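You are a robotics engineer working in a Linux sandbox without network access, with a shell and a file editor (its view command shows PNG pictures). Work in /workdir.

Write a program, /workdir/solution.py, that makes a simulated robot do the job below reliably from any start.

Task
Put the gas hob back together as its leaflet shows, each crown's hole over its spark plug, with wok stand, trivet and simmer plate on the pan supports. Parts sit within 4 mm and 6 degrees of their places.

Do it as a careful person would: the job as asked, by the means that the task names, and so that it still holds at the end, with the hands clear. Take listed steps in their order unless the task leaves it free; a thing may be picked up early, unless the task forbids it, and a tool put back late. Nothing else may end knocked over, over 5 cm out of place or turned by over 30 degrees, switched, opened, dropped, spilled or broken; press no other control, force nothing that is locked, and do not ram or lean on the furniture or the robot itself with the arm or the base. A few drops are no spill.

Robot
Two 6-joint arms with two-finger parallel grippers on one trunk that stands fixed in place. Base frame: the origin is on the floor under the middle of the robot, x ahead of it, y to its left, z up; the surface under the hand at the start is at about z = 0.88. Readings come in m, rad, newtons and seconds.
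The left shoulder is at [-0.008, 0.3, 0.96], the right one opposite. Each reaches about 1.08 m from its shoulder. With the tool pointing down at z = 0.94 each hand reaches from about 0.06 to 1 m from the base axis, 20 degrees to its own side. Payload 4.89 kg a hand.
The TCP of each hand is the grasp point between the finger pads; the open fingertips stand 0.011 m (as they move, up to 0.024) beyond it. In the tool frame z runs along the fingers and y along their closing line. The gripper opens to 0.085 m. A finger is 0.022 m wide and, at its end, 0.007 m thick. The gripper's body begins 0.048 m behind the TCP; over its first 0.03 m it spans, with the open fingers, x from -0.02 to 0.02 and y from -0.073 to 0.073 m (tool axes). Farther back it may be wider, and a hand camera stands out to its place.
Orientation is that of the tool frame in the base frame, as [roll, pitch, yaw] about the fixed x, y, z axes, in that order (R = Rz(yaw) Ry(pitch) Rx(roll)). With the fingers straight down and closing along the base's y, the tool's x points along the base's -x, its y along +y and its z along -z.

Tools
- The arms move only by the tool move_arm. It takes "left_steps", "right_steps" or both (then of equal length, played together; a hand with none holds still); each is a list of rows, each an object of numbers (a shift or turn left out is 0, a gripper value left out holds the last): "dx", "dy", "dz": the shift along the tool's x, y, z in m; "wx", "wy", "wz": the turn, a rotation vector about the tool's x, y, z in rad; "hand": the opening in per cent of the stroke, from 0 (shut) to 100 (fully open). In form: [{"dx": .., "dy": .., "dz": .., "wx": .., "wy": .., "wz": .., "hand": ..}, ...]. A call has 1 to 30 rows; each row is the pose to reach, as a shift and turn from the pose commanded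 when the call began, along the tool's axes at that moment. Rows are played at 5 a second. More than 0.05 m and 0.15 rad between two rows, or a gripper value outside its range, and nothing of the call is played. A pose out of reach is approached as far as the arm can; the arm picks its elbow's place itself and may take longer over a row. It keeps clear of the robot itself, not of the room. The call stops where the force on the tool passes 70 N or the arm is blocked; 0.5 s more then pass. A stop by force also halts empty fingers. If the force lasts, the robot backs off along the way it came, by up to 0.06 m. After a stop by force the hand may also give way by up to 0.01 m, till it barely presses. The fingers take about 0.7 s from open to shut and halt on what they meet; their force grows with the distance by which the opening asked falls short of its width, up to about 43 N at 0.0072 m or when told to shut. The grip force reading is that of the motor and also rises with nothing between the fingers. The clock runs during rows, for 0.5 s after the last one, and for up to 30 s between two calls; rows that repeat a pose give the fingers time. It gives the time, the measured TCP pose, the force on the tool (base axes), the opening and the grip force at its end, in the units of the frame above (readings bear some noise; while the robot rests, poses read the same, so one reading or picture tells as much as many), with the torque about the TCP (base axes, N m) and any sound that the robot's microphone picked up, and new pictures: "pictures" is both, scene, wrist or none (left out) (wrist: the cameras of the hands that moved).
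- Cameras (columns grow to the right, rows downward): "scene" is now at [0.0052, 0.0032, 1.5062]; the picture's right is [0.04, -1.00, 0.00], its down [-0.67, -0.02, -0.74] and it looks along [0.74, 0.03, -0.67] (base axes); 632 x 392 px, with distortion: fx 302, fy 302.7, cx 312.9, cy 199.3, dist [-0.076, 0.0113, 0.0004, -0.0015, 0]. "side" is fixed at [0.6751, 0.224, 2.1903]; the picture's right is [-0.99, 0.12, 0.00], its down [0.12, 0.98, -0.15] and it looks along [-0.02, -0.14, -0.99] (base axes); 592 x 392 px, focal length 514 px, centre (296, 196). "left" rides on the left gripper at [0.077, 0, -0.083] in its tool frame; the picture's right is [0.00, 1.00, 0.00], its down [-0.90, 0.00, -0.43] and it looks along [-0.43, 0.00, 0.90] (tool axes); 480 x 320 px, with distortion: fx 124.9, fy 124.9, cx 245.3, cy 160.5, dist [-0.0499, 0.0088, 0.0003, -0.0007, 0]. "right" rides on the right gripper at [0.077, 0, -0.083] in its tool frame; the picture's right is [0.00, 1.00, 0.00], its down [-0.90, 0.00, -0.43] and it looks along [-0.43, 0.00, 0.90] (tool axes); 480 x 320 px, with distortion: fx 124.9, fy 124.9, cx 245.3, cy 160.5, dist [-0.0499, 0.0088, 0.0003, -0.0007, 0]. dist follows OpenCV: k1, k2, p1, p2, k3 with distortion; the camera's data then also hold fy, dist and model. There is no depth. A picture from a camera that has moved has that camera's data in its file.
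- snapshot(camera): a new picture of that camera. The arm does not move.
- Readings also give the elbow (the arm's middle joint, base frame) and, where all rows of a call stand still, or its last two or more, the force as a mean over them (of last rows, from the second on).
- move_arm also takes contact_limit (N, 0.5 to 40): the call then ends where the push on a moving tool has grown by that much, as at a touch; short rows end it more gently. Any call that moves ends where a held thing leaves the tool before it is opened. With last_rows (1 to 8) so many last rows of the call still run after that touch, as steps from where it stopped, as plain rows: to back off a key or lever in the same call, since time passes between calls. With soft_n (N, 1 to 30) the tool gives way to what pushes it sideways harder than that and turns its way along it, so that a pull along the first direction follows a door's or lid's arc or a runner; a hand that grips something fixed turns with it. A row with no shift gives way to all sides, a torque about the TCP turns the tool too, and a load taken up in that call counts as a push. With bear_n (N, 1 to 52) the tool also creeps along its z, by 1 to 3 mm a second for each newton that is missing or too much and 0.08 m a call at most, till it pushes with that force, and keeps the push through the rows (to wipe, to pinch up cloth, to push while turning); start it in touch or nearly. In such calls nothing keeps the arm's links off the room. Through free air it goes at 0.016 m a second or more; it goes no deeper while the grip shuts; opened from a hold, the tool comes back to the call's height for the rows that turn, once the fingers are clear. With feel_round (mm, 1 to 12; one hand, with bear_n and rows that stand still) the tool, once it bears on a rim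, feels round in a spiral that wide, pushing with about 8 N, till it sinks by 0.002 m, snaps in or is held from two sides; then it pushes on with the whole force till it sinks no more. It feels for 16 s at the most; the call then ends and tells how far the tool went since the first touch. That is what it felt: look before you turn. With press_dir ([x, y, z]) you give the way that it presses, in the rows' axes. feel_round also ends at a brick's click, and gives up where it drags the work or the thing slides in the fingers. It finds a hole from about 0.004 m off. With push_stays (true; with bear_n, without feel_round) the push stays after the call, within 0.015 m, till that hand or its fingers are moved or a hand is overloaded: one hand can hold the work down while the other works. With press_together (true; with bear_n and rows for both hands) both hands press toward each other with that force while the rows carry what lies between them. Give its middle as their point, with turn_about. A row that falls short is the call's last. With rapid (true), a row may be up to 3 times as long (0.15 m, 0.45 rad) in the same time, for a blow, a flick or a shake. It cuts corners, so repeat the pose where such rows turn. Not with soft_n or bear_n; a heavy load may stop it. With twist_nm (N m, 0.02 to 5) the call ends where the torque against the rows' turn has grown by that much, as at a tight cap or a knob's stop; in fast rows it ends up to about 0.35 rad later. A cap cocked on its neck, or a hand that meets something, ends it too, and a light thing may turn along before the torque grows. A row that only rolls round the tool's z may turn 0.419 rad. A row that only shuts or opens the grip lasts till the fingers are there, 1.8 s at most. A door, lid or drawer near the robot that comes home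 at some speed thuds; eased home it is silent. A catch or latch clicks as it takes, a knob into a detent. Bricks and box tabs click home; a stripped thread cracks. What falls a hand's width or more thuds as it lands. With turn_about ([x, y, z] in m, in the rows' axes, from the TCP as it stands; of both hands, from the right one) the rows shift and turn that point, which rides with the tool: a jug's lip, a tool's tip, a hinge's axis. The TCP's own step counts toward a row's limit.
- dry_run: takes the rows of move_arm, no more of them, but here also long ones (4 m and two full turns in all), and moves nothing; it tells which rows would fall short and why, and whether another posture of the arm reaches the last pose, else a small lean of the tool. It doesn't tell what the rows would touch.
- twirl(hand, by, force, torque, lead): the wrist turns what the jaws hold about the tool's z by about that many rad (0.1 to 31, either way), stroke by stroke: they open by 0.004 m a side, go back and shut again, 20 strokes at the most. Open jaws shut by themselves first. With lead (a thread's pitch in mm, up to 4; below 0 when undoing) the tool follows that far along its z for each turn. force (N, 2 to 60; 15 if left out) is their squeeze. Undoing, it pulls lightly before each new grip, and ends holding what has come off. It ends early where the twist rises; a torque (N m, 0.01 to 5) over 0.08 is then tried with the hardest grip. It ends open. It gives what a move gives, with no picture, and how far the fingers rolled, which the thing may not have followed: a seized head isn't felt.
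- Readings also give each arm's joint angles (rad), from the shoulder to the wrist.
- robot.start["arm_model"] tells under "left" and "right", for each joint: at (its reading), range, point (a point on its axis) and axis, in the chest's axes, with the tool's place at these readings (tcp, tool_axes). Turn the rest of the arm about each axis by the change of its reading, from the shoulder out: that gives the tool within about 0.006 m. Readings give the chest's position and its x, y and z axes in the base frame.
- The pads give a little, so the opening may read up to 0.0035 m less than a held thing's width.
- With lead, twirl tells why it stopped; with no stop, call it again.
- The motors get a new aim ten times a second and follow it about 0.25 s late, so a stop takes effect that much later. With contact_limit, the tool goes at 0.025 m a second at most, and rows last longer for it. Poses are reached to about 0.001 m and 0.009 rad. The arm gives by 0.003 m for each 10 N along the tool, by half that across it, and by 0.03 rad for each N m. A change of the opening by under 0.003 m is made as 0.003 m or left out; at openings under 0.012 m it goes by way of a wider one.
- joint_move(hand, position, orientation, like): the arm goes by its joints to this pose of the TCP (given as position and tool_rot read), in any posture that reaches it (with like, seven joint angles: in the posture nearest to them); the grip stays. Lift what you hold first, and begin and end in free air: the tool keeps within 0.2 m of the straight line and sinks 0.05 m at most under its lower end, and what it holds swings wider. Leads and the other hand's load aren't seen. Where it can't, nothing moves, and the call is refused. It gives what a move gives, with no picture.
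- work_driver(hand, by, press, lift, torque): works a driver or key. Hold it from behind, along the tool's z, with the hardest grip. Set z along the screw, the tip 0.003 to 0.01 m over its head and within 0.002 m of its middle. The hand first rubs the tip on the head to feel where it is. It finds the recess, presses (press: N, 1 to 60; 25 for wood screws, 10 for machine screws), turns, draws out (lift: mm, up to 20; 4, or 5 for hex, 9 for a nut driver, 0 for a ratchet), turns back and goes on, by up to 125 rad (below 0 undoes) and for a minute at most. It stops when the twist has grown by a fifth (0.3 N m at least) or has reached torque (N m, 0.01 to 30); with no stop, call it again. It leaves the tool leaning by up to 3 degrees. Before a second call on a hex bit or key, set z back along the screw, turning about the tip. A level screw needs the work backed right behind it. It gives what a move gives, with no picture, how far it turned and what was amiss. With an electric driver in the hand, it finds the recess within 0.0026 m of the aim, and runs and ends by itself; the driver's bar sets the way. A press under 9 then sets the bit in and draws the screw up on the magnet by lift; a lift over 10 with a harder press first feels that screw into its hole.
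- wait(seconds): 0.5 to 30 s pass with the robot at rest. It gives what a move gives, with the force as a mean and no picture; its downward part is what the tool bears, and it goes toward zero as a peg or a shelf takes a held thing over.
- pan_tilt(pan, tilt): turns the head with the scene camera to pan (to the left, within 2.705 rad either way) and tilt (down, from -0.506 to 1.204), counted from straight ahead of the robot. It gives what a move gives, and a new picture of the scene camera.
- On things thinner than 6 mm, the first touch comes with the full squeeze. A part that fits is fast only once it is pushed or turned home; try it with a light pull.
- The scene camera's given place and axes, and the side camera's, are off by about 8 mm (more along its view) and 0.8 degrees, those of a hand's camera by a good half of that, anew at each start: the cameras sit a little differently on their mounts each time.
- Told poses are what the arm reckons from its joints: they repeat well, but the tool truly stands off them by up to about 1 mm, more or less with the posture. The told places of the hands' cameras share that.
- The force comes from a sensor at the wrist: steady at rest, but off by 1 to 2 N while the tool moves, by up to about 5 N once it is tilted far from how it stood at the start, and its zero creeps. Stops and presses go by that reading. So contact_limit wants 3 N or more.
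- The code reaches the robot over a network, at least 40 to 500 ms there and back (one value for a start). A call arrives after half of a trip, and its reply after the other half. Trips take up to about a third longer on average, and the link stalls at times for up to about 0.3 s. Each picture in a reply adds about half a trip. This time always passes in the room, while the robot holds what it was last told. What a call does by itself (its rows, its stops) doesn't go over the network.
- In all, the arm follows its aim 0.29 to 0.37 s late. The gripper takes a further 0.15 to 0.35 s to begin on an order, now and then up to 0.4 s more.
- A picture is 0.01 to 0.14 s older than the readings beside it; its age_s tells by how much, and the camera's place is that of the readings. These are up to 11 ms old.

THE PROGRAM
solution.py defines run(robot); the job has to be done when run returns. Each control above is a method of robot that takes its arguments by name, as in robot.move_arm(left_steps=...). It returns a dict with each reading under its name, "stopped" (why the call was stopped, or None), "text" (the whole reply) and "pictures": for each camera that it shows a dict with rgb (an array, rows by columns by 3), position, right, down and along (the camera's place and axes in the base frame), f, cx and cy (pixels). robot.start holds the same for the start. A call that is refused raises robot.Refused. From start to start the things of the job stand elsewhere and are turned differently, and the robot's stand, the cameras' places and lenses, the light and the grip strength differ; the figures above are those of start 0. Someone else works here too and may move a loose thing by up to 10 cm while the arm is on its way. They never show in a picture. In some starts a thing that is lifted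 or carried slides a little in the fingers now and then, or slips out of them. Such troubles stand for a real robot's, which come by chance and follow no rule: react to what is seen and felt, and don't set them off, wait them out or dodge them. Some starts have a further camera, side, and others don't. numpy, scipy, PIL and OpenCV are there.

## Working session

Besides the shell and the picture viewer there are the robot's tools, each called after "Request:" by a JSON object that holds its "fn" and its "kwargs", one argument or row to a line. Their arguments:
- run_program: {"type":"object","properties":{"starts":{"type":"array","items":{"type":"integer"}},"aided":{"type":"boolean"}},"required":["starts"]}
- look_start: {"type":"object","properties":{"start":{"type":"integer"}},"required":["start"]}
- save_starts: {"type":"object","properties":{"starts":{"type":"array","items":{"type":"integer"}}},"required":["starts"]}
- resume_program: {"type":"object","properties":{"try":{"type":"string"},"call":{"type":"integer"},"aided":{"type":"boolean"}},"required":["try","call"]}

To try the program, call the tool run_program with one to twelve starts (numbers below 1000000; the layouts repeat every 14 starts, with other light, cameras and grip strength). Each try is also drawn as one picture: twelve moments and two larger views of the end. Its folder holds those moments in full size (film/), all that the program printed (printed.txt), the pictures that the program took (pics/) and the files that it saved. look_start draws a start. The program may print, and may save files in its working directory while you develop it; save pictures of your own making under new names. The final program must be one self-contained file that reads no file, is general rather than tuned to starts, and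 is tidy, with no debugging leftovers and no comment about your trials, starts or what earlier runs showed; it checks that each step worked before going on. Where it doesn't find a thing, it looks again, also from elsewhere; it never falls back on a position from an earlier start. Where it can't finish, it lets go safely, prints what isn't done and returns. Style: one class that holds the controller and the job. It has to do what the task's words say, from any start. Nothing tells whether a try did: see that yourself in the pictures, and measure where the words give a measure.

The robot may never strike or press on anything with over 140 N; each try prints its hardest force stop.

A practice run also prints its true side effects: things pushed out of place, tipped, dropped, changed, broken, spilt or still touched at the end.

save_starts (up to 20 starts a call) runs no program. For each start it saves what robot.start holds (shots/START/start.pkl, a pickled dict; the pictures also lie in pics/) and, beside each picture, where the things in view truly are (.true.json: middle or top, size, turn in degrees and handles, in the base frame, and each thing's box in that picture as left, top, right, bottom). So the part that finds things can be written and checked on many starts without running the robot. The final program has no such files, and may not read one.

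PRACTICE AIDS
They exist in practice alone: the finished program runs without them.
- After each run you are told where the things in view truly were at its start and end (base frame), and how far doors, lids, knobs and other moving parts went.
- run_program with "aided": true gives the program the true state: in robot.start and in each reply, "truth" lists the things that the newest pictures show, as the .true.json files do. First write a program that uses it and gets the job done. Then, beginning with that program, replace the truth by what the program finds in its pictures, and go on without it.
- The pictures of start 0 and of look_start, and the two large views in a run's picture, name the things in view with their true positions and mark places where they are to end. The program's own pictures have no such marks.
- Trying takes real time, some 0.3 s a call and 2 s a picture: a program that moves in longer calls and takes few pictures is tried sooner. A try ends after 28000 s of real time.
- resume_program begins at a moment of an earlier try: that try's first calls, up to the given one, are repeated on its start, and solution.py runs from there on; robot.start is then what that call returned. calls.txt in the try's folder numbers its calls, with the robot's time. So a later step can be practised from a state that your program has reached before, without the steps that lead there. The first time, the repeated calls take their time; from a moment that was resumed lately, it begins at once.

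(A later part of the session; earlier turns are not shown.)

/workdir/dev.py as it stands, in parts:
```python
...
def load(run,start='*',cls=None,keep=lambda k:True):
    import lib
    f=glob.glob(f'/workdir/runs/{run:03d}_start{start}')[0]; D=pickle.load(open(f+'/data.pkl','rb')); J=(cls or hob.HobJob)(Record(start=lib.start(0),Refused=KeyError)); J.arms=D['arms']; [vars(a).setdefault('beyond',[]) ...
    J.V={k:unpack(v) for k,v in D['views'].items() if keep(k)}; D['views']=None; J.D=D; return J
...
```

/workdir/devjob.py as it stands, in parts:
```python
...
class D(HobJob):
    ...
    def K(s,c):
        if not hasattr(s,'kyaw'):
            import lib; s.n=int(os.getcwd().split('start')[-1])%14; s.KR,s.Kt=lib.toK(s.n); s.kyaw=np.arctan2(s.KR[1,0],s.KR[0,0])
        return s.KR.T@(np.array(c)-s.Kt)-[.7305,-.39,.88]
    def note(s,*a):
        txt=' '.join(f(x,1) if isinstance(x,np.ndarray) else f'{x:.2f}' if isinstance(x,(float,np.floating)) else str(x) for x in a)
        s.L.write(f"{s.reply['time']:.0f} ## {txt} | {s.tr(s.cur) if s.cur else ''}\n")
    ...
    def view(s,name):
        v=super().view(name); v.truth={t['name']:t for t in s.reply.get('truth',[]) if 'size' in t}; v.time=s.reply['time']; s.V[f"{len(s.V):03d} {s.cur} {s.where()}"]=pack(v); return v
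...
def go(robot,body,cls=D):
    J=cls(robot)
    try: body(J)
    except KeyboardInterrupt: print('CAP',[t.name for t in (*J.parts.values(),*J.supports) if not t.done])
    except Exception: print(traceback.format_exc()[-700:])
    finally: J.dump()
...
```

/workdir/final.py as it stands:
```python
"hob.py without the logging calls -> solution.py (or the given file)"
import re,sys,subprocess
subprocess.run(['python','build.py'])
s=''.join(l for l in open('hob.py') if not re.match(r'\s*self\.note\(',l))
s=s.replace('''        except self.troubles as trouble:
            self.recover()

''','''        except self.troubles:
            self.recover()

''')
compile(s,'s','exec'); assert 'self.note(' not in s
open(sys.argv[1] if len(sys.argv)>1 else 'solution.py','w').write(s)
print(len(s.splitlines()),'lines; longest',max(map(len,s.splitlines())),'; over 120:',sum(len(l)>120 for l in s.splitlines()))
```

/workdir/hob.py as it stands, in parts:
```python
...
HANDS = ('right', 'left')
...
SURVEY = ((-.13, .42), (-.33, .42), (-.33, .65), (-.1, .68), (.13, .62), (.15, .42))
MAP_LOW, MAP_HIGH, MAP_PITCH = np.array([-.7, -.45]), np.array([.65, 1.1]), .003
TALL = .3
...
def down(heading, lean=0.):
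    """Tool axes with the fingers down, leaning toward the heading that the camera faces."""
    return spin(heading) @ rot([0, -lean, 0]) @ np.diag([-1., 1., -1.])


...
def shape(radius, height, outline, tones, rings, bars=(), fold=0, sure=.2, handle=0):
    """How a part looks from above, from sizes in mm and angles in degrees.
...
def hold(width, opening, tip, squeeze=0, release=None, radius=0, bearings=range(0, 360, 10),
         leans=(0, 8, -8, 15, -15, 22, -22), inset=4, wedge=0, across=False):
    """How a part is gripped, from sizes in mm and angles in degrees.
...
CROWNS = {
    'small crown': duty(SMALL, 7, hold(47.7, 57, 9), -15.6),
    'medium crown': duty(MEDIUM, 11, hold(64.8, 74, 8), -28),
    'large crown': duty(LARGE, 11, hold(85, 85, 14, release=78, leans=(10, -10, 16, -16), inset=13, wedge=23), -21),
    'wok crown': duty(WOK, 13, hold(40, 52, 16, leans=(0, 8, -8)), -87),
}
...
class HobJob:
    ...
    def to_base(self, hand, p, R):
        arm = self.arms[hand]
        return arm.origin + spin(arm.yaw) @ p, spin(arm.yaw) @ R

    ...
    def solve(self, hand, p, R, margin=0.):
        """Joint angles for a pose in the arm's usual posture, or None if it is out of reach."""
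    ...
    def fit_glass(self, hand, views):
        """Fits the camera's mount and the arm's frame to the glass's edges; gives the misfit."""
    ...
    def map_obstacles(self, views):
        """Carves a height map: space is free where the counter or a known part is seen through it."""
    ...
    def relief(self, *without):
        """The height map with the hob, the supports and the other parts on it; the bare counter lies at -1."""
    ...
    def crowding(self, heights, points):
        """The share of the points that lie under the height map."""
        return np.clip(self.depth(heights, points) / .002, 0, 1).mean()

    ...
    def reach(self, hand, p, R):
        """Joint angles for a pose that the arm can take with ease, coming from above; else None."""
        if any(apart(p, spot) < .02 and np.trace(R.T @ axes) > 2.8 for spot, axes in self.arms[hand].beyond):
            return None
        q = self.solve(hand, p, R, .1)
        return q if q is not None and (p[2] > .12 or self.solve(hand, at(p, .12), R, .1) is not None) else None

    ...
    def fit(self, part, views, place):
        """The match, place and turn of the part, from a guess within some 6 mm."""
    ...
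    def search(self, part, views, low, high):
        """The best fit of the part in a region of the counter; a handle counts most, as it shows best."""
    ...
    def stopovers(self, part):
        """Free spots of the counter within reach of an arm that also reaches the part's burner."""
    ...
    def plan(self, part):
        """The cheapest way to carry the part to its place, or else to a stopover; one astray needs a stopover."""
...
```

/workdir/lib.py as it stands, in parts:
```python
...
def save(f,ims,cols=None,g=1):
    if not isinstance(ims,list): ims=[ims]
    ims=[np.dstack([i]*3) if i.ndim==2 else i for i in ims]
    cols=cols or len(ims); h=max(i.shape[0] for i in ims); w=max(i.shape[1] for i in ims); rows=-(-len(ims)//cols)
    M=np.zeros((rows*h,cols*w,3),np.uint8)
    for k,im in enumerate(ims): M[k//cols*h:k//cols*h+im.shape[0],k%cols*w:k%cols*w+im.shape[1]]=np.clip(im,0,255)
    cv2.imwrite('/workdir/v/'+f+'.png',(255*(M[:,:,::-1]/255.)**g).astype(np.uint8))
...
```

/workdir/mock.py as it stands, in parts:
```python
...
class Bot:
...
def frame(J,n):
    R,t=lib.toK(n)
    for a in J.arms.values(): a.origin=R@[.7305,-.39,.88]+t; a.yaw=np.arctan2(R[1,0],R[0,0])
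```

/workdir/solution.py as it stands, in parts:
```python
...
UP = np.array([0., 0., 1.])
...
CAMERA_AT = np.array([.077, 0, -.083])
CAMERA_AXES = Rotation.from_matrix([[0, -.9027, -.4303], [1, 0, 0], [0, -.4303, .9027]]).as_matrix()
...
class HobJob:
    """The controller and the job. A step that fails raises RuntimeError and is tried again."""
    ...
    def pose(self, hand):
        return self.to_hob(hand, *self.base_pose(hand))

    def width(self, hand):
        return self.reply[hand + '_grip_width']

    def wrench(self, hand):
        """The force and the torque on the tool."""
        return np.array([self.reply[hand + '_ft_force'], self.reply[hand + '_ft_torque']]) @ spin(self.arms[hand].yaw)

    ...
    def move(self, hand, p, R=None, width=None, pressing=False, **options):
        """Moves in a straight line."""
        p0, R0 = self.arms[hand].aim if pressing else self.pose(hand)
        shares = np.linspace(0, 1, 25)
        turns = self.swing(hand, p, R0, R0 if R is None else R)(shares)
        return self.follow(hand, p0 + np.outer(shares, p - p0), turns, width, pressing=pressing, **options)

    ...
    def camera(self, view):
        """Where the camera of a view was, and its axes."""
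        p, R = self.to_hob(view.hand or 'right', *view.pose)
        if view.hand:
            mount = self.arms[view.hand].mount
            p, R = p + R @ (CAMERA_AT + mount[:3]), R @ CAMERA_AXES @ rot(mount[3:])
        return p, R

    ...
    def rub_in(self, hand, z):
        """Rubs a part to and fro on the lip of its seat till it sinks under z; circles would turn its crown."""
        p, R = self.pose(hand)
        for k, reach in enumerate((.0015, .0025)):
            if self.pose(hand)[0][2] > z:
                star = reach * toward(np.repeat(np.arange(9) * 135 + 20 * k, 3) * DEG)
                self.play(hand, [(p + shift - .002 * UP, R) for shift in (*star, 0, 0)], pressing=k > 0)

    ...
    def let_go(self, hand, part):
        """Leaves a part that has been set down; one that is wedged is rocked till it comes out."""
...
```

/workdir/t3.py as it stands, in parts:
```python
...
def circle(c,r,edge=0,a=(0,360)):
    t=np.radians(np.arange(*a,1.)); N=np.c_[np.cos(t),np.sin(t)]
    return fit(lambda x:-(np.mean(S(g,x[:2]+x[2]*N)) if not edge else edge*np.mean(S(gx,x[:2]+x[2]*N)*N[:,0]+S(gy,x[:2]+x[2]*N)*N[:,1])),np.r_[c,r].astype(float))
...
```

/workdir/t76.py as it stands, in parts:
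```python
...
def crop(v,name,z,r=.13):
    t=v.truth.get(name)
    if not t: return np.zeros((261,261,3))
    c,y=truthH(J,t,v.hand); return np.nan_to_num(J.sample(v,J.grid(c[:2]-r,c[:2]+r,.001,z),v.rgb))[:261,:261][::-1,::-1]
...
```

View /workdir/runs/064_start1045/film.png

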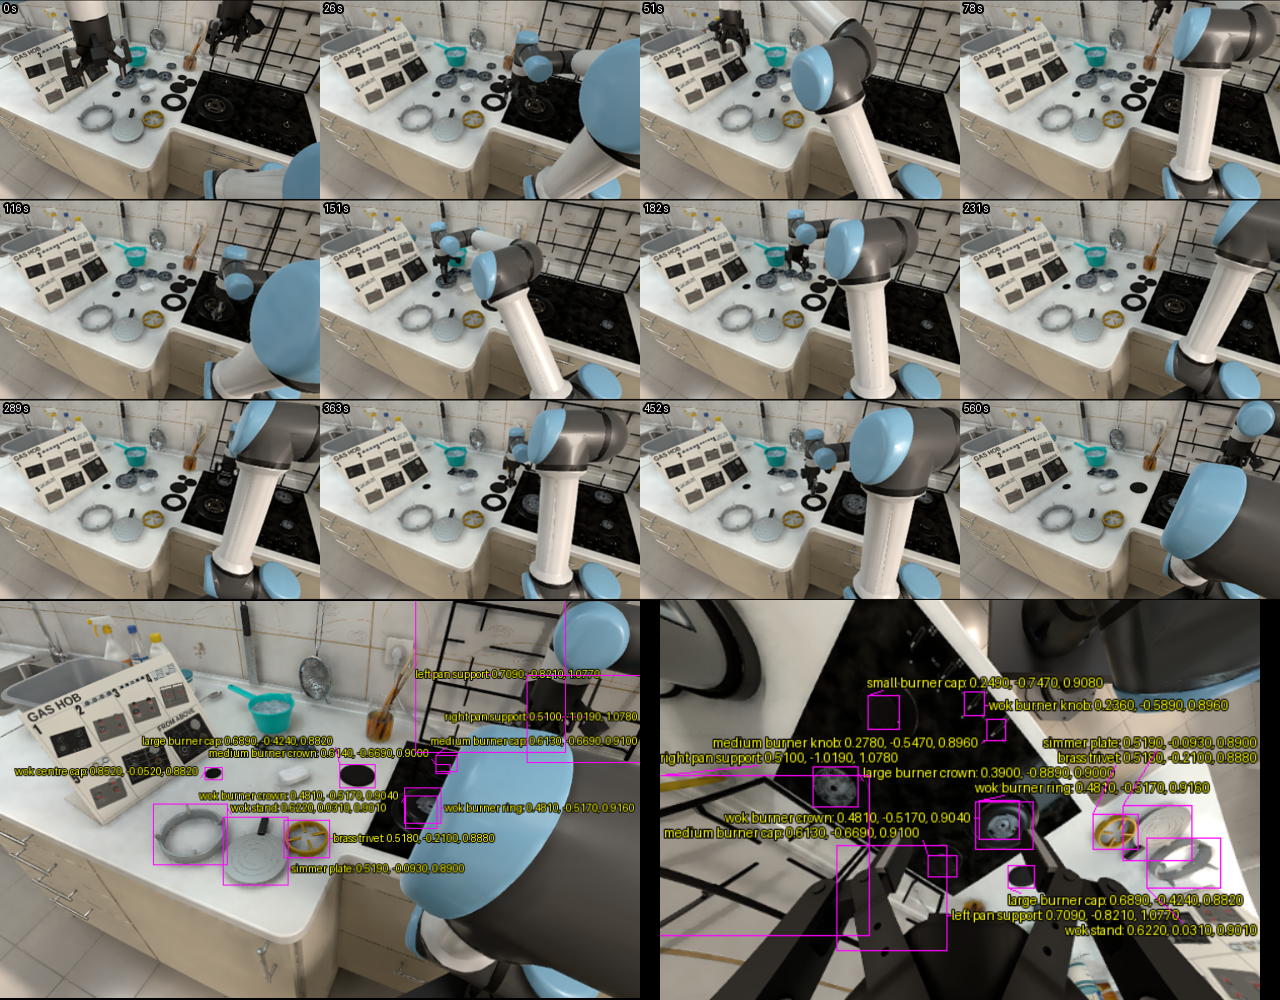

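View /workdir/runs/064_start1036/film.png

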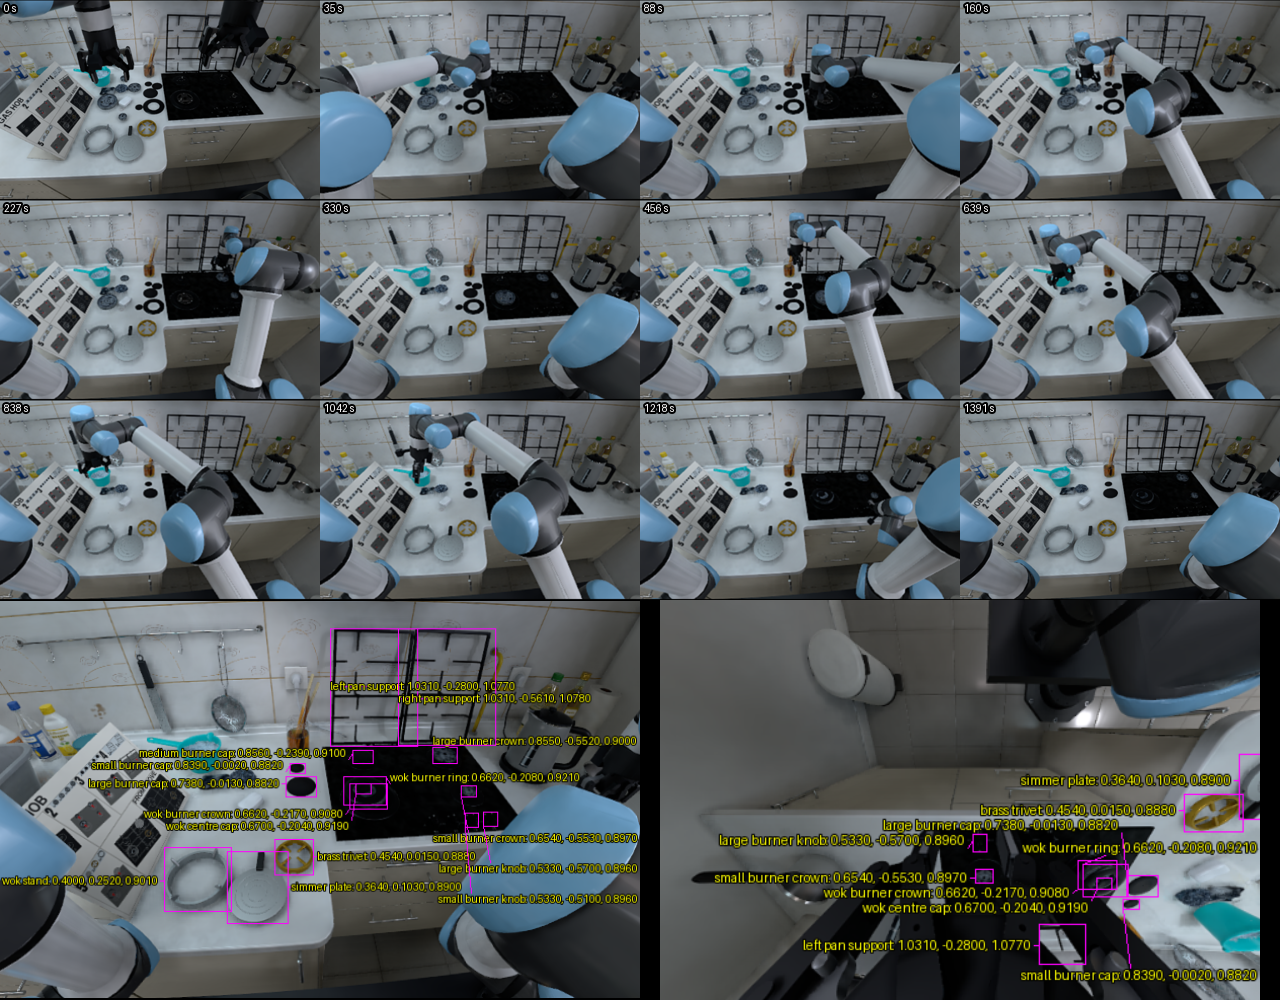

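```bash
cd /workdir && cat > sheet.py <<'E'
"sheet.py RUN START t0 t1 [crop] : the program's pictures between two times"
import sys,glob,json,numpy as np
from PIL import Image,ImageDraw
D=glob.glob(f'/workdir/runs/{sys.argv[1]}_start{sys.argv[2]}')[0]; t0,t1=map(float,sys.argv[3:5])
T={int(l.split()[0]):float(l.split()[1]) for l in open(D+'/calls.txt') if l[0].isdigit()}
F=[f for f in sorted(glob.glob(D+'/pics/*.png')) if t0<=T.get(int(f.split('/')[-1].split('_')[0]),0)<=t1][:12]
im=Image.new('RGB',(480*3,320*((len(F)+2)//3)))
for k,f in enumerate(F):
    n=int(f.split('/')[-1].split('_')[0]); a=np.array(Image.open(f).convert('RGB').resize((480,320)))/255.
    x=Image.fromarray((a**.6*255).astype('uint8')); c=json.load(open(f[:-3]+'json'))
    ImageDraw.Draw(x).text((4,4),f"{n} t{T[n]:.0f} {np.round(c['position'],3)}",fill=(255,0,0)); im.paste(x,(480*(k%3),320*(k//3)))
im.save('/workdir/sheet.png')
E
python sheet.py 064 1036 480 660; awk '$2>495 && $2<615' runs/064_start1036/calls.txt | tr '\n' ';' | sed 's/ s move_arm//g'
```

```text
177 495.3;178 497.2;179 499.0;180 501.0;181 505.0;182 506.0;183 508.9;184 510.8;185 513.0;186 515.5;187 521.1;188 525.5;189 526.6;190 528.7;191 529.8;192 531.9;193 533.5;194 539.8;195 540.8;196 543.7;197 550.2;198 552.1;199 554.4;200 556.9;201 558.0;202 560.4;203 562.5;204 564.8;205 567.3;206 569.8;207 574.9;208 576.0;209 577.4;210 579.0;211 581.5;212 583.8;213 586.1;214 588.5;215 591.0;216 596.5;217 597.6;218 599.0;219 600.5;220 603.2;221 605.5;222 607.7;223 610.2;224 612.6;
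```

View /workdir/sheet.png

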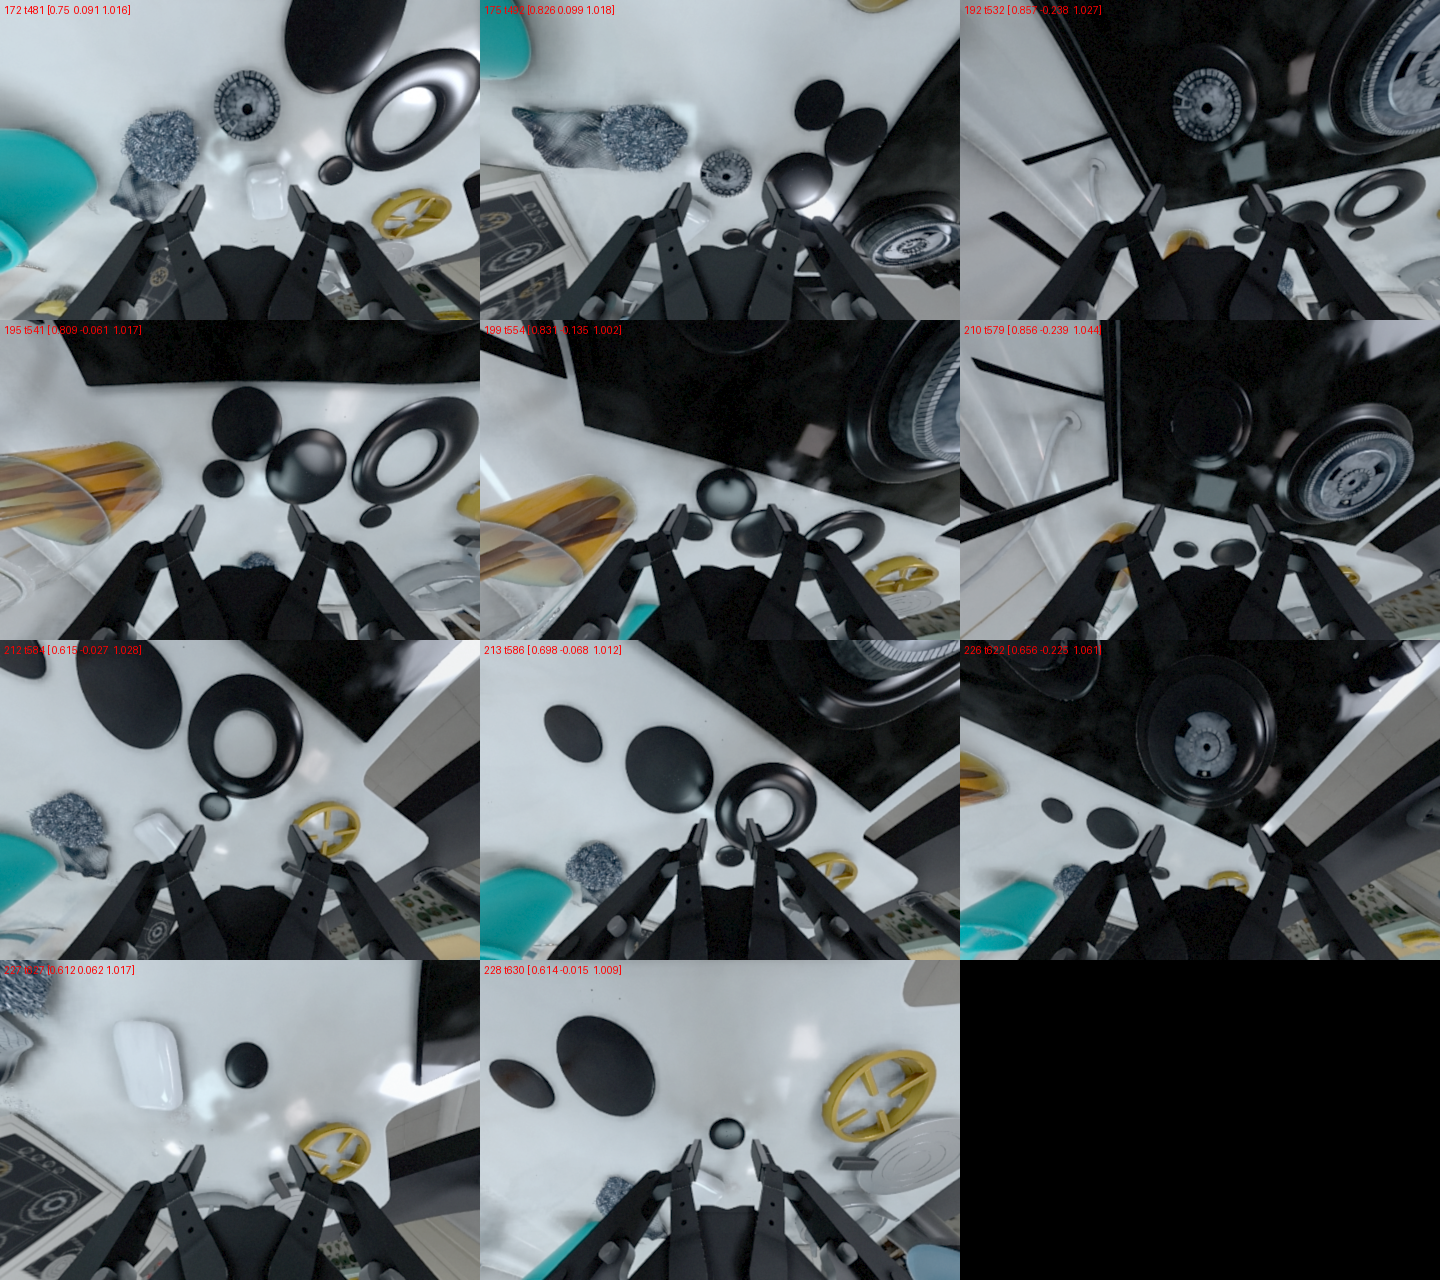

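```bash
cd /workdir && cat > sheet.py <<'E'
"sheet.py RUN START n0 count [crop] : the program's pictures from a number on"
import sys,glob,json,numpy as np
from PIL import Image,ImageDraw
D=glob.glob(f'/workdir/runs/{sys.argv[1]}_start{sys.argv[2]}')[0]; n0,cnt=map(int,sys.argv[3:5]); crop=len(sys.argv)>5
F=[f for f in sorted(glob.glob(D+'/pics/*.png')) if n0<=int(f.split('/')[-1].split('_')[0])][:cnt]
w,h,c0=(360,360,4) if crop else (480,320,3)
im=Image.new('RGB',(w*c0,h*((len(F)+c0-1)//c0)))
for k,f in enumerate(F):
    n=int(f.split('/')[-1].split('_')[0]); x=Image.open(f).convert('RGB')
    x=x.crop((135,10,355,230)).resize((w,h),Image.BICUBIC) if crop else x.resize((w,h))
    x=Image.fromarray(((np.array(x)/255.)**.6*255).astype('uint8')); c=json.load(open(f[:-3]+'json'))
    ImageDraw.Draw(x).text((4,4),f"{n} {np.round(c['position'],3)}",fill=(255,0,0)); im.paste(x,(w*(k%c0),h*(k//c0)))
im.save('/workdir/sheet.png')
E
python sheet.py 064 1036 229 12 crop; ls runs/064_start1036/pics | grep png | awk -F_ '$1>=226' | tr '\n' ' ' | sed 's/.png//g' | cut -c1-900
```

```text
226_right 227_right 228_right 241_right 244_right 245_right 246_right 247_right 249_right 254_right 255_right 256_right 257_right 258_right 264_right 265_right 266_right 267_right 268_right 269_right 270_right 271_right 275_right 277_right 278_right 279_right 280_right 281_right 290_right 291_right 292_right 293_right 294_right 302_right 304_right 305_right 306_right 307_right 308_right 309_right 310_right 311_right 313_right 315_right 317_right 318_right 319_right 320_right 321_right 322_right 323_right 324_right 325_right 326_right 327_right 328_right 329_right 332_right 340_right 341_right 342_right 343_right 344_right 345_right 346_right 347_right 350_right 352_right 353_right 354_right 355_right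 356_right 357_right 358_right 359_right 360_right 361_right 362_right 363_right 364_right 366_right 367_right 368_right 370_right 378_right 379_right 380_right 381_right 383_right 385_right 
```

View /workdir/sheet.png

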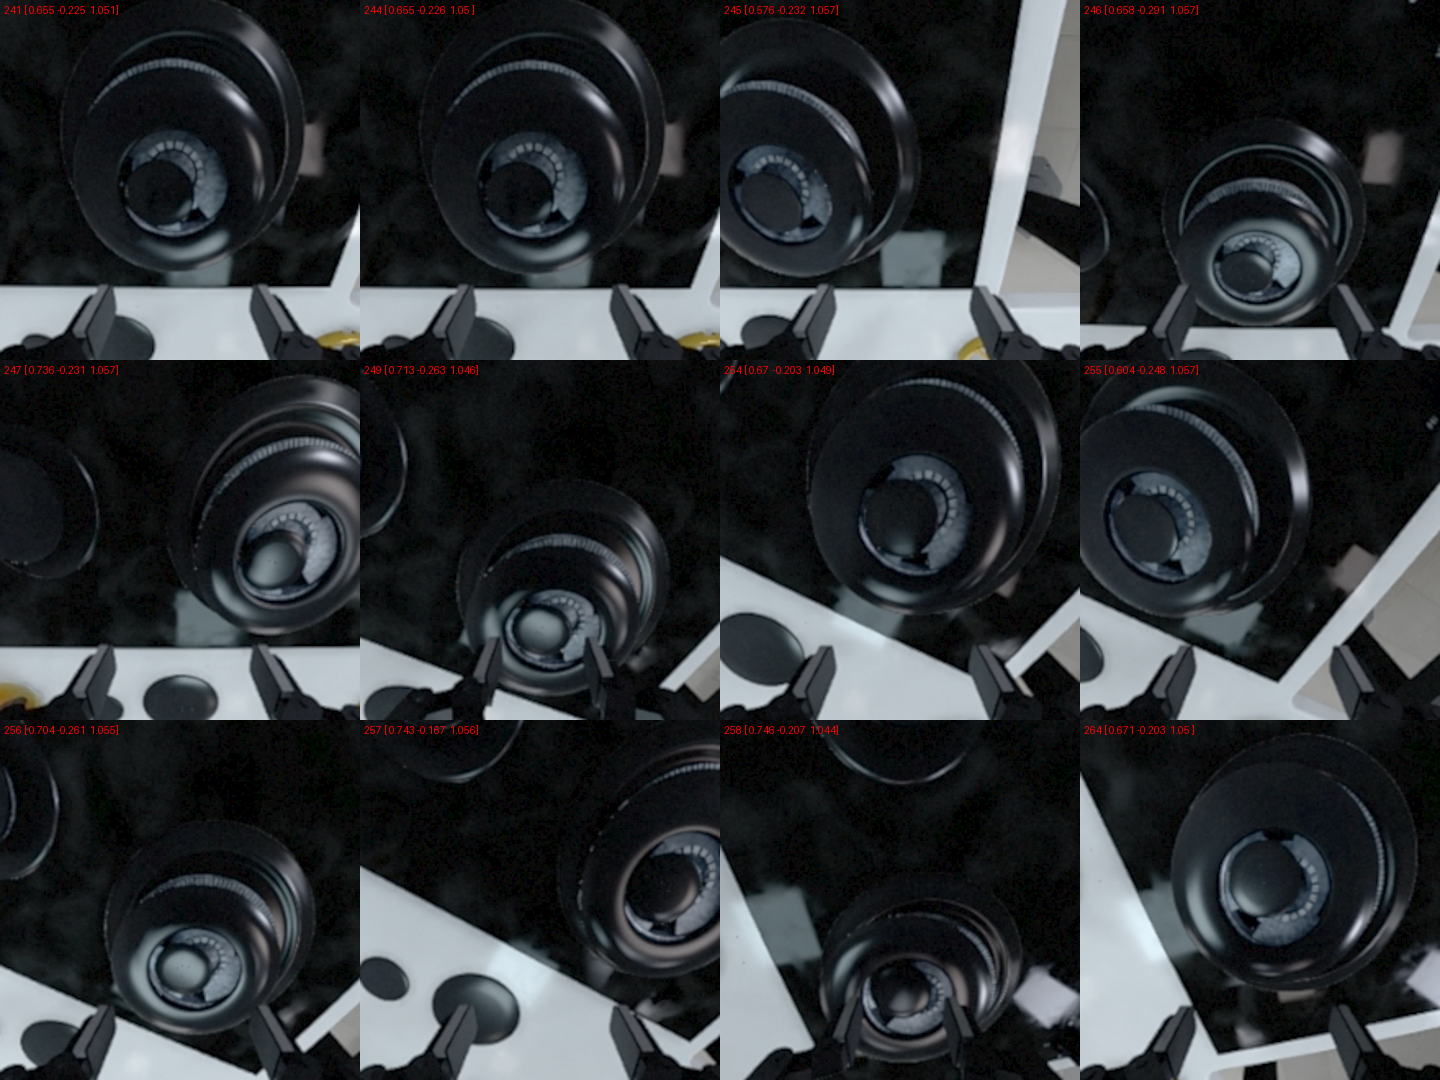

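```bash
cd /workdir && cat > stackjob.py <<'E'
"harness: the wok cap has just touched down"
from devjob import *
import mock
class T(D):
    def tr(s,name,hand=None): return ' | '.join(D.tr(s,k) for k in('wok crown','wok ring','wok cap'))
def body(J):
    J.K([0,0,0]); mock.frame(J,J.n); J.cur='wok cap'; P=J.parts['wok cap']; h='right'
    J.arms[h].aim=J.pose(h); J.note('start',J.pose(h)[0]*1e3,J.pose(h)[1][:,1],J.width(h)*1e3,J.wrench(h)[0])
    P.place=P.goal; J.held=P
    J.rub_in(h,J.pose(h)[0][2]-.0012); J.held=None
    J.let_go(h,P)
    J.move(h,J.pose(h)[0]+.03*UP,pictures='wrist')
def run(robot): go(robot,body,T)
E
printf "import sys; sys.path.insert(0,'/workdir')\nfrom stackjob import run\n" > solution.py
cat > rebuild.py <<'E'
"views of an earlier unaided try, from its pictures"
from dev import *
import mock, json, glob
from PIL import Image
def pic(J,f,width=.085):
    h=f.split('_')[-1][:-4]; c=json.load(open(f[:-3]+'json')); c['rgb']=np.array(Image.open(f).convert('RGB')); keep=J.reply
    A=Rotation.from_matrix(np.column_stack([c[k] for k in('right','down','along')])).as_matrix(); R=A@CAMERA_AXES.T
    J.reply={'pictures':{h:c},h+'_position':np.array(c['position'])-R@CAMERA_AT,h+'_tool_rot':Rotation.from_matrix(R).as_euler('xyz'),h+'_grip_width':width}
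    v=J.view(h); J.reply=keep; return v
def files(run,start): return [f for f in sorted(glob.glob(f'/workdir/runs/{run}_start{start}/pics/*.png')) if not f.split('/')[-1].startswith('000')]
if __name__=='__main__':
    run,start=sys.argv[1:3]; J=HobJob(mock.Bot(int(start))); mock.frame(J,int(start)%14)
    for f in files(run,start)[int(sys.argv[3]):int(sys.argv[4])]:
        v=pic(J,f); print(f.split('/')[-1],np.round(J.camera(v)[0]*1e3))
E
python rebuild.py 064 1045 0 16; python rebuild.py 064 1045 -16 1000; python sheet.py 064 1045 $(ls runs/064_start1045/pics | grep png | tail -12 | head -1 | cut -d_ -f1) 3
```

```text
009_right.png [-148.  286.  261.]
011_right.png [-228.  227.  171.]
012_right.png [-229.  246.  171.]
014_right.png [-79. 136. 301.]
015_right.png [-198.  207.  241.]
017_right.png [-158.  248.  171.]
018_right.png [-129.  257.  220.]
021_right.png [-131.  420.  401.]
023_right.png [-331.  421.  402.]
024_right.png [-332.  651.  400.]
026_right.png [-100.  679.  401.]
029_right.png [129. 621. 402.]
033_right.png [149. 420. 401.]
035_right.png [-161.  499.  135.]
039_right.png [-146.  424.  143.]
054_right.png [ -78. -163.  142.]
112_right.png [160. 560. 138.]
126_right.png [125. 151. 146.]
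127_right.png [-63. 671. 158.]
129_right.png [ 13. 655. 147.]
141_right.png [-77. 163. 172.]
143_right.png [ 78. 328. 135.]
146_right.png [ 93. 253. 122.]
160_right.png [124. 151. 164.]
162_right.png [107. 389. 136.]
166_right.png [ 36. 416. 128.]
180_right.png [ -78. -163.  162.]
181_right.png [-116.  362.  148.]
182_right.png [-30. 330. 131.]
197_right.png [-76. 162. 181.]
199_right.png [-177.  667.  135.]
202_right.png [-142.  755.  136.]
```

View /workdir/sheet.png

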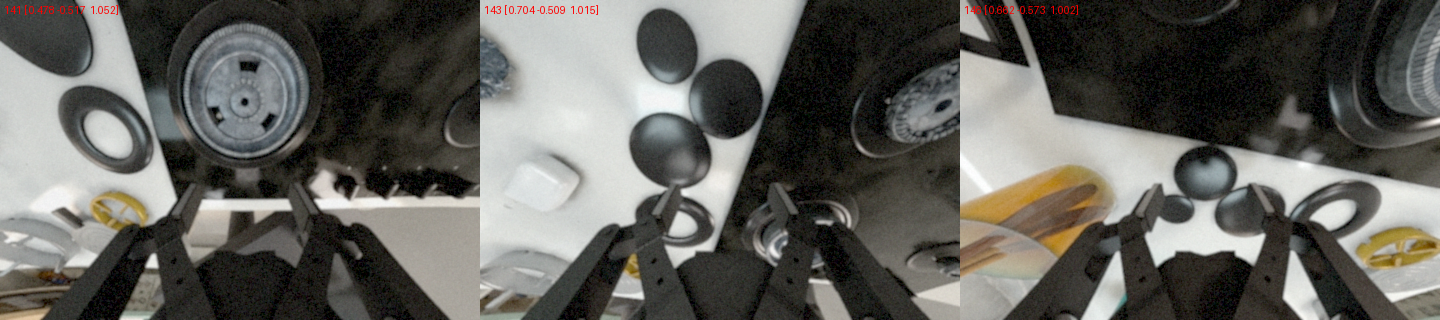

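```bash
cd /workdir && cat > t92.py <<'E'
from rebuild import *
def state():
    J=HobJob(mock.Bot(1045)); mock.frame(J,9); F=files('064',1045); V=[pic(J,f) for f in F[:13]]
    J.fit_glass('right',V[:7]); J.hand='right'
    for a in J.arms.values(): a.calibrated=True
    for P in J.parts.values(): P.place,P.angle=J.search(P,V[7:],(-.45,.3),(.28,.8))[1:]
    J.map_obstacles(V)
    for k in (*CROWNS,'small cap','medium cap','wok ring'): P=J.parts[k]; P.place,P.done=P.goal,True
    P=J.parts['wok cap']; v=pic(J,F[-1]); s,P.place,_=J.fit(P,[v],np.array([-.142,.755,0])); print(s,P.place)
    return J,P,V,v
if __name__=='__main__':
    J,P,V,v=state(); H=J.relief(P.name)
    img=cv2.applyColorMap(np.clip(H/.2*255,0,255).astype('uint8'),cv2.COLORMAP_TURBO); c=((P.place[:2]-MAP_LOW)/MAP_PITCH).astype(int)
    cv2.circle(img,(int(c[1]),int(c[0])),int(P.radius/MAP_PITCH),(255,255,255),1); img=img[::-1,::-1]
    img=cv2.resize(img,None,fx=640/img.shape[0],fy=640/img.shape[0],interpolation=cv2.INTER_NEAREST)
    side=np.vstack([v.rgb[...,::-1],pic(J,files('064',1045)[-2]).rgb[...,::-1]]).astype('uint8')
    cv2.imwrite('sheet.png',np.hstack([img,side]))
    cloud=J.cloud(P.hold.opening,300)
    C=[(J.crowding(H,P.place+p+cloud@R.T),k) for k,(c,p,R) in enumerate(P.hold.poses)]
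    for c,k in sorted(C)[:5]: _,p,R=P.hold.poses[k]; print(round(c,3),k,[J.reach(h,P.place+p,R) is not None for h in HANDS])
    print(MAP_LOW,MAP_HIGH,MAP_PITCH,SURVEY,TALL); print(J.plan(P).cost)
E
python t92.py
```

```text
0.6747064055540622 [-0.14    0.7557  0.    ]
0.002 34 [False, False]
0.002 35 [False, False]
0.002 33 [False, False]
0.004 0 [False, False]
0.004 32 [False, False]
[-0.7  -0.45] [0.65 1.1 ] 0.003 ((-0.13, 0.42), (-0.33, 0.42), (-0.33, 0.65), (-0.1, 0.68), (0.13, 0.62), (0.15, 0.42)) 0.3
0.03
```

View /workdir/sheet.png

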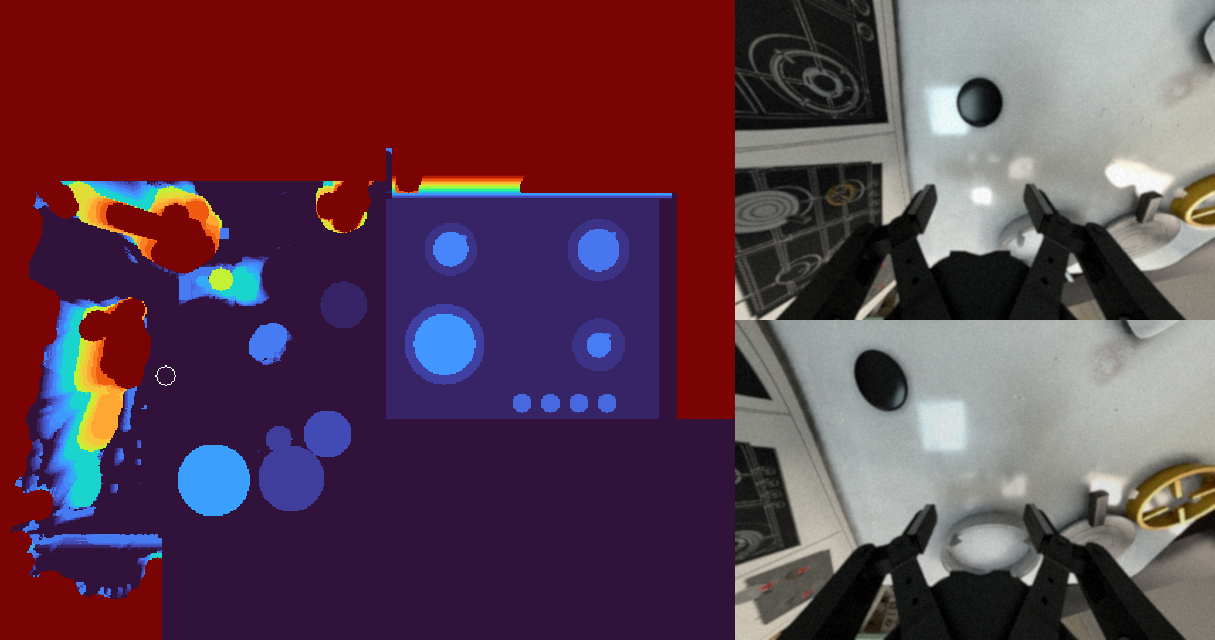

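Request:
{"fn": "resume_program", "kwargs": {
  "try": "064_start1036",
  "call": 196,
  "aided": true
}}

```text
start 1036: the program ran to its end; ended at 563 s after 5 calls; force stops 0; side effects: cap wok is still touched; cap ring is still touched; picture: runs/065_start1036/film.png
truly, at the start (base frame, m): medium burner crown middle [0.909, 0.172, 0.889], turned 86.0 degrees; medium burner cap middle [0.809, -0.062, 0.882], turned -90.0 degrees; wok burner crown middle [0.665, 0.255, 0.891], turned -98.0 degrees; wok centre cap middle [0.613, 0.06, 0.882], turned -90.0 degrees; wok burner ring middle [0.615, -0.028, 0.883], turned -90.0 degrees; large burner crown middle [0.795, 0.093, 0.889], turned -153.0 degrees; large burner cap middle [0.738, -0.013, 0.882], turned -90.0 degrees; small burner crown middle [0.536, 0.148, 0.89], turned -10.0 degrees; small burner cap middle [0.839, -0.002, 0.882], turned -90.0 degrees; left pan support middle [1.031, -0.28, 1.077], turned -89.0 degrees; right pan support middle [1.031, -0.561, 1.078], turned -90.0 degrees; wok stand middle [0.4, 0.252, 0.901], turned -77.0 degrees; brass trivet middle [0.454, 0.015, 0.888], turned -93.0 degrees; simmer plate middle [0.364, 0.103, 0.89], turned 133.0 degrees
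truly, at the end (base frame, m): medium burner crown middle [0.857, -0.239, 0.9], turned -28.0 degrees; medium burner cap middle [0.856, -0.239, 0.91], turned -90.0 degrees; wok burner crown middle [0.656, -0.227, 0.957], turned -87.0 degrees; wok centre cap middle [0.656, -0.227, 0.969], turned -90.0 degrees; wok burner ring middle [0.656, -0.226, 0.97], turned -90.0 degrees; large burner crown middle [0.855, -0.552, 0.9], turned -22.0 degrees; large burner cap middle [0.738, -0.013, 0.882], turned -90.0 degrees; small burner crown middle [0.654, -0.553, 0.897], turned -15.0 degrees; small burner cap middle [0.839, -0.002, 0.882], turned -90.0 degrees; left pan support middle [1.031, -0.28, 1.077], turned -89.0 degrees; right pan support middle [1.031, -0.561, 1.078], turned -90.0 degrees; wok stand middle [0.4, 0.252, 0.901], turned -77.0 degrees; brass trivet middle [0.454, 0.015, 0.888], turned -93.0 degrees; simmer plate middle [0.364, 0.103, 0.89], turned 133.0 degrees; medium burner knob middle [0.533, -0.39, 0.896], turned to 0.0 degrees (shut 0.0, open 270.0); wok burner knob middle [0.533, -0.45, 0.896], turned to 0.0 degrees (shut 0.0, open 270.0)
truly, parts that move: large burner knob turns from 0 (shut) to 270 (open) degrees: 0 at the start, 0 to 0 on the way, 0 at the end; small burner knob turns from 0 (shut) to 270 (open) degrees: 0 at the start, 0 to 0 on the way, 0 at the end; medium burner knob turns from 0 (shut) to 270 (open) degrees: 0 at the start, 0 to 0 on the way, 0 at the end; wok burner knob turns from 0 (shut) to 270 (open) degrees: 0 at the start, 0 to 0 on the way, 0 at the end; top pan unit pan drawer slides from 0 (shut) to 475 (open) mm: 0 at the start, 0 to 0 on the way, 0 at the end; gas cock turns from 90 (shut) to 0 (open) degrees: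 90 at the start, 90 to 90 on the way, 90 at the end
```

```bash
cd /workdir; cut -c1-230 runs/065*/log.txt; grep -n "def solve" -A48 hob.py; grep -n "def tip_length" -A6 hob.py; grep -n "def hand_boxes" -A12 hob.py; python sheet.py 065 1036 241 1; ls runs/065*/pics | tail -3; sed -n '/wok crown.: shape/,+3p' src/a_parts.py
```

```text
544 ## start (-74.1 163.0 56.4) (-1.0 0.0 0.0) 46.50 (0.2 -1.0 0.1) | (-74.5 163.0 24.0) y-87 t0 | (-74.5 164.0 37.0) y-90 t1 | (-74.5 163.0 37.0) y-90 t1
550 r rub_in (-73.7 162.7 55.2) dz0.8 w46.5 F(0 0 4) (-74.5 162.0 24.0) y-87 t0 | (-73.5 163.0 37.0) y-90 t1 | (-74.5 163.0 35.0) y-90 t1 
557 r rub_in (-74.1 163.2 55.0) dz0.6 w46.5 F(-2 -1 4) (-74.5 163.0 24.0) y-87 t0 | (-74.5 164.0 37.0) y-90 t1 | (-74.5 163.0 35.0) y-90 t1 
560 r let_go/grip (-74.4 163.2 54.9) dz0.5 w49.3 F(-0 -1 0) (-74.5 163.0 24.0) y-87 t0 | (-74.5 164.0 37.0) y-90 t1 | (-74.5 163.0 36.0) y-90 t1 
562 r let_go/slip_off (-74.3 162.9 78.5) dz-1.5 w49.3 F(0 -0 -4) (-74.5 162.0 47.0) y-87 t0 | (-74.5 163.0 60.0) y-90 t1 | (-74.5 163.0 59.0) y-90 t1 
563 r  (-73.9 163.0 108.0) dz-0.5 w49.3 F(0 -1 -4) (-74.5 163.0 77.0) y-87 t0 | (-74.5 163.0 90.0) y-90 t1 | (-74.5 163.0 89.0) y-90 t1 
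563 ## real 42.50 1.24 | (-74.5 163.0 77.0) y-87 t0 | (-74.5 163.0 90.0) y-90 t1 | (-74.5 163.0 89.0) y-90 t1
321:    def solve(self, hand, p, R, margin=0.):
322-        """Joint angles for a pose in the arm's usual posture, or None if it is out of reach."""
323-        arm = self.arms[hand]
324-        p, R = self.to_base(hand, p, R)
325-        q = arm.home.copy()
326-        low, high = arm.limits.T.copy()
327-        low[[2, 4]], high[0] = (.15 + margin, .15), 1.13 - margin / 2
328-        misses = [np.inf] * 4
329-        for _ in range(40):
330-            t, tool, points, axes = self.chain(hand, q)
331-            error = np.r_[p - t, .3 * np.cross(tool[:, 2], R[:, 2])]
332-            misses.append(np.linalg.norm(error))
333-            if misses[-1] > .9 * misses[-5]:
334-                break
335-            if misses[-1] < 5e-4:
336-                roll = np.arctan2(np.cross(tool[:, 0], R[:, 0]) @ axes[5], tool[:, 0] @ R[:, 0])
337-                q[5] = wrap(q[5] + roll)
338-                cramped = (apart(points[5], points[0]) < .23
339-                           or q[0] > 0 and np.linalg.norm(points[2] - NECK) < .273 + margin / 20)
340-                return None if cramped or abs(q[5]) > high[5] - .03 - margin / 2 else q
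341-            swing = axes[:5] - np.outer(axes[:5] @ tool[:, 2], tool[:, 2])
342-            J = np.hstack([np.cross(axes[:5], t - points[:5]), .3 * swing])
343-            step = np.linalg.solve(J @ J.T + 1e-4 * np.eye(5), J @ error)
344-            q[:5] = np.clip(q[:5] + step / max(1, abs(step).max() / .5), low[:5], high[:5])
345-        return None
346-
347-    # ------------------------------------------------------------------ motion
348-
349-    def play(self, hand, poses, width=None, pressing=False, **options):
350-        """Runs the tool through the poses and tells why it stopped early, if it did.
351-
352-        Rows count from the measured pose, or while pressing from the pose last aimed at.
353-        """
354-        arm = self.arms[hand]
355-        arm.parked = False
356-        p0, R0 = arm.aim if pressing else self.pose(hand)
357-        rows = []
358-        for p, R in poses:
359-            numbers = np.r_[(p - p0) @ R0, rotvec(R0.T @ R)].tolist()
360-            rows.append(dict(zip(('dx', 'dy', 'dz', 'wx', 'wy', 'wz'), numbers)))
361-            if width is not None:
362-                rows[-1]['hand'] = float(np.clip(100 * width / STROKE, 0, 100))
363-        self.reply = self.robot.move_arm(**{hand + '_steps': rows}, **options)
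364-        arm.aim = self.pose(hand) if self.reply['stopped'] else poses[-1]
365-        row = np.argmin([np.linalg.norm(p - arm.aim[0]) for p, _ in poses])
366-        arm.behind = poses[max(row - 2, 0) if self.reply['stopped'] else row // 2]
367-        return self.reply['stopped']
368-
369-    def swing(self, hand, p, R0, R):
89:def tip_length(width):
90-    """How far the fingertips stand beyond the TCP at this opening."""
91-    return np.sqrt(.0571 ** 2 - (width / 2 - .005) ** 2) - .0325
92-
93-
94-def hand_boxes(width):
95-    """Low and high corners of the hand's left half in tool axes: pad, link, knuckle, body."""
94:def hand_boxes(width):
95-    """Low and high corners of the hand's left half in tool axes: pad, link, knuckle, body."""
96-    half, tip = width / 2, tip_length(width)
97-    return np.array([[(-.011, half, tip - .038), (.011, half + .007, tip)],
98-                     [(-.014, half - .002, tip - .062), (.014, half + .024, tip - .036)],
99-                     [(-.02, .7 * half, -.1), (.02, .058 + .35 * half, tip - .06)],
100-                     [(-.035, 0, -.24), (.035, .04, -.062)]])
101-
102-
103-def shape(radius, height, outline, tones, rings, bars=(), fold=0, sure=.2, handle=0):
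104-    """How a part looks from above, from sizes in mm and angles in degrees.
105-
106-    outline: the height and the radii of the circles by which it is spotted from afar.
243_right.json
243_right.png
    'wok crown': shape(62, 22, (14, 61.5), [(0, 57, .35, .65)],
                       [(4.5, 17, 1), (16.5, 22, 1), (40.5, 20, 1), (56.5, 22, 1), (61.5, 18.5, 0)],
                       [(a, 28, 38, 16, 9.3, -1) for a in (80, 200, 320)], 3),
    'trivet': shape(50.5, 16, (14, 50), [(0, 12, .6, 2), (44, 49, 0, .45)], [(50, 14, 0)],
```

```bash
cd /workdir && cat > t93.py <<'E'
from t92 import *
J,P,V,v=state()
for h in HANDS:
    print(h,J.to_base(h,P.place,down(0))[0])
    for z in (0,.05,.12):
        for m in (0,.05,.1):
            print('  ',z,m,''.join('#' if J.solve(h,P.place+p+z*UP,R,m) is not None else '.' for c,p,R in P.hold.poses))
H=J.relief(P.name); cloud=J.cloud(P.hold.opening,300)
print([int(1e3*J.crowding(H,P.place+p+cloud@R.T)) for c,p,R in P.hold.poses])
print(J.stopovers(P))
E
python t93.py
```

```text
0.6747064055540622 [-0.14    0.7557  0.    ]
right [ 0.8504 -0.0515  0.88  ]
   0 0 ###############.####################
   0 0.05 ###############.####################
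   0 0.1 ###############..###################
   0.05 0 ###############.####################
   0.05 0.05 ###############.####################
   0.05 0.1 ###############..###################
   0.12 0 ....................................
   0.12 0.05 ....................................
   0.12 0.1 ....................................
left [ 0.8524 -0.0529  0.88  ]
   0 0 ....................................
   0 0.05 ....................................
   0 0.1 ....................................
   0.05 0 ....................................
   0.05 0.05 ....................................
   0.05 0.1 ....................................
   0.12 0 ....................................
   0.12 0.05 ....................................
   0.12 0.1 ....................................
[4, 6, 16, 32, 49, 63, 73, 78, 79, 76, 88, 97, 116, 139, 153, 162, 163, 163, 156, 131, 112, 92, 75, 67, 73, 78, 79, 72, 57, 39, 20, 10, 4, 2, 1, 1]
[array([-0.1  ,  0.375,  0.   ]), array([-0.145,  0.375,  0.   ]), array([-0.085,  0.42 ,  0.   ])]
```

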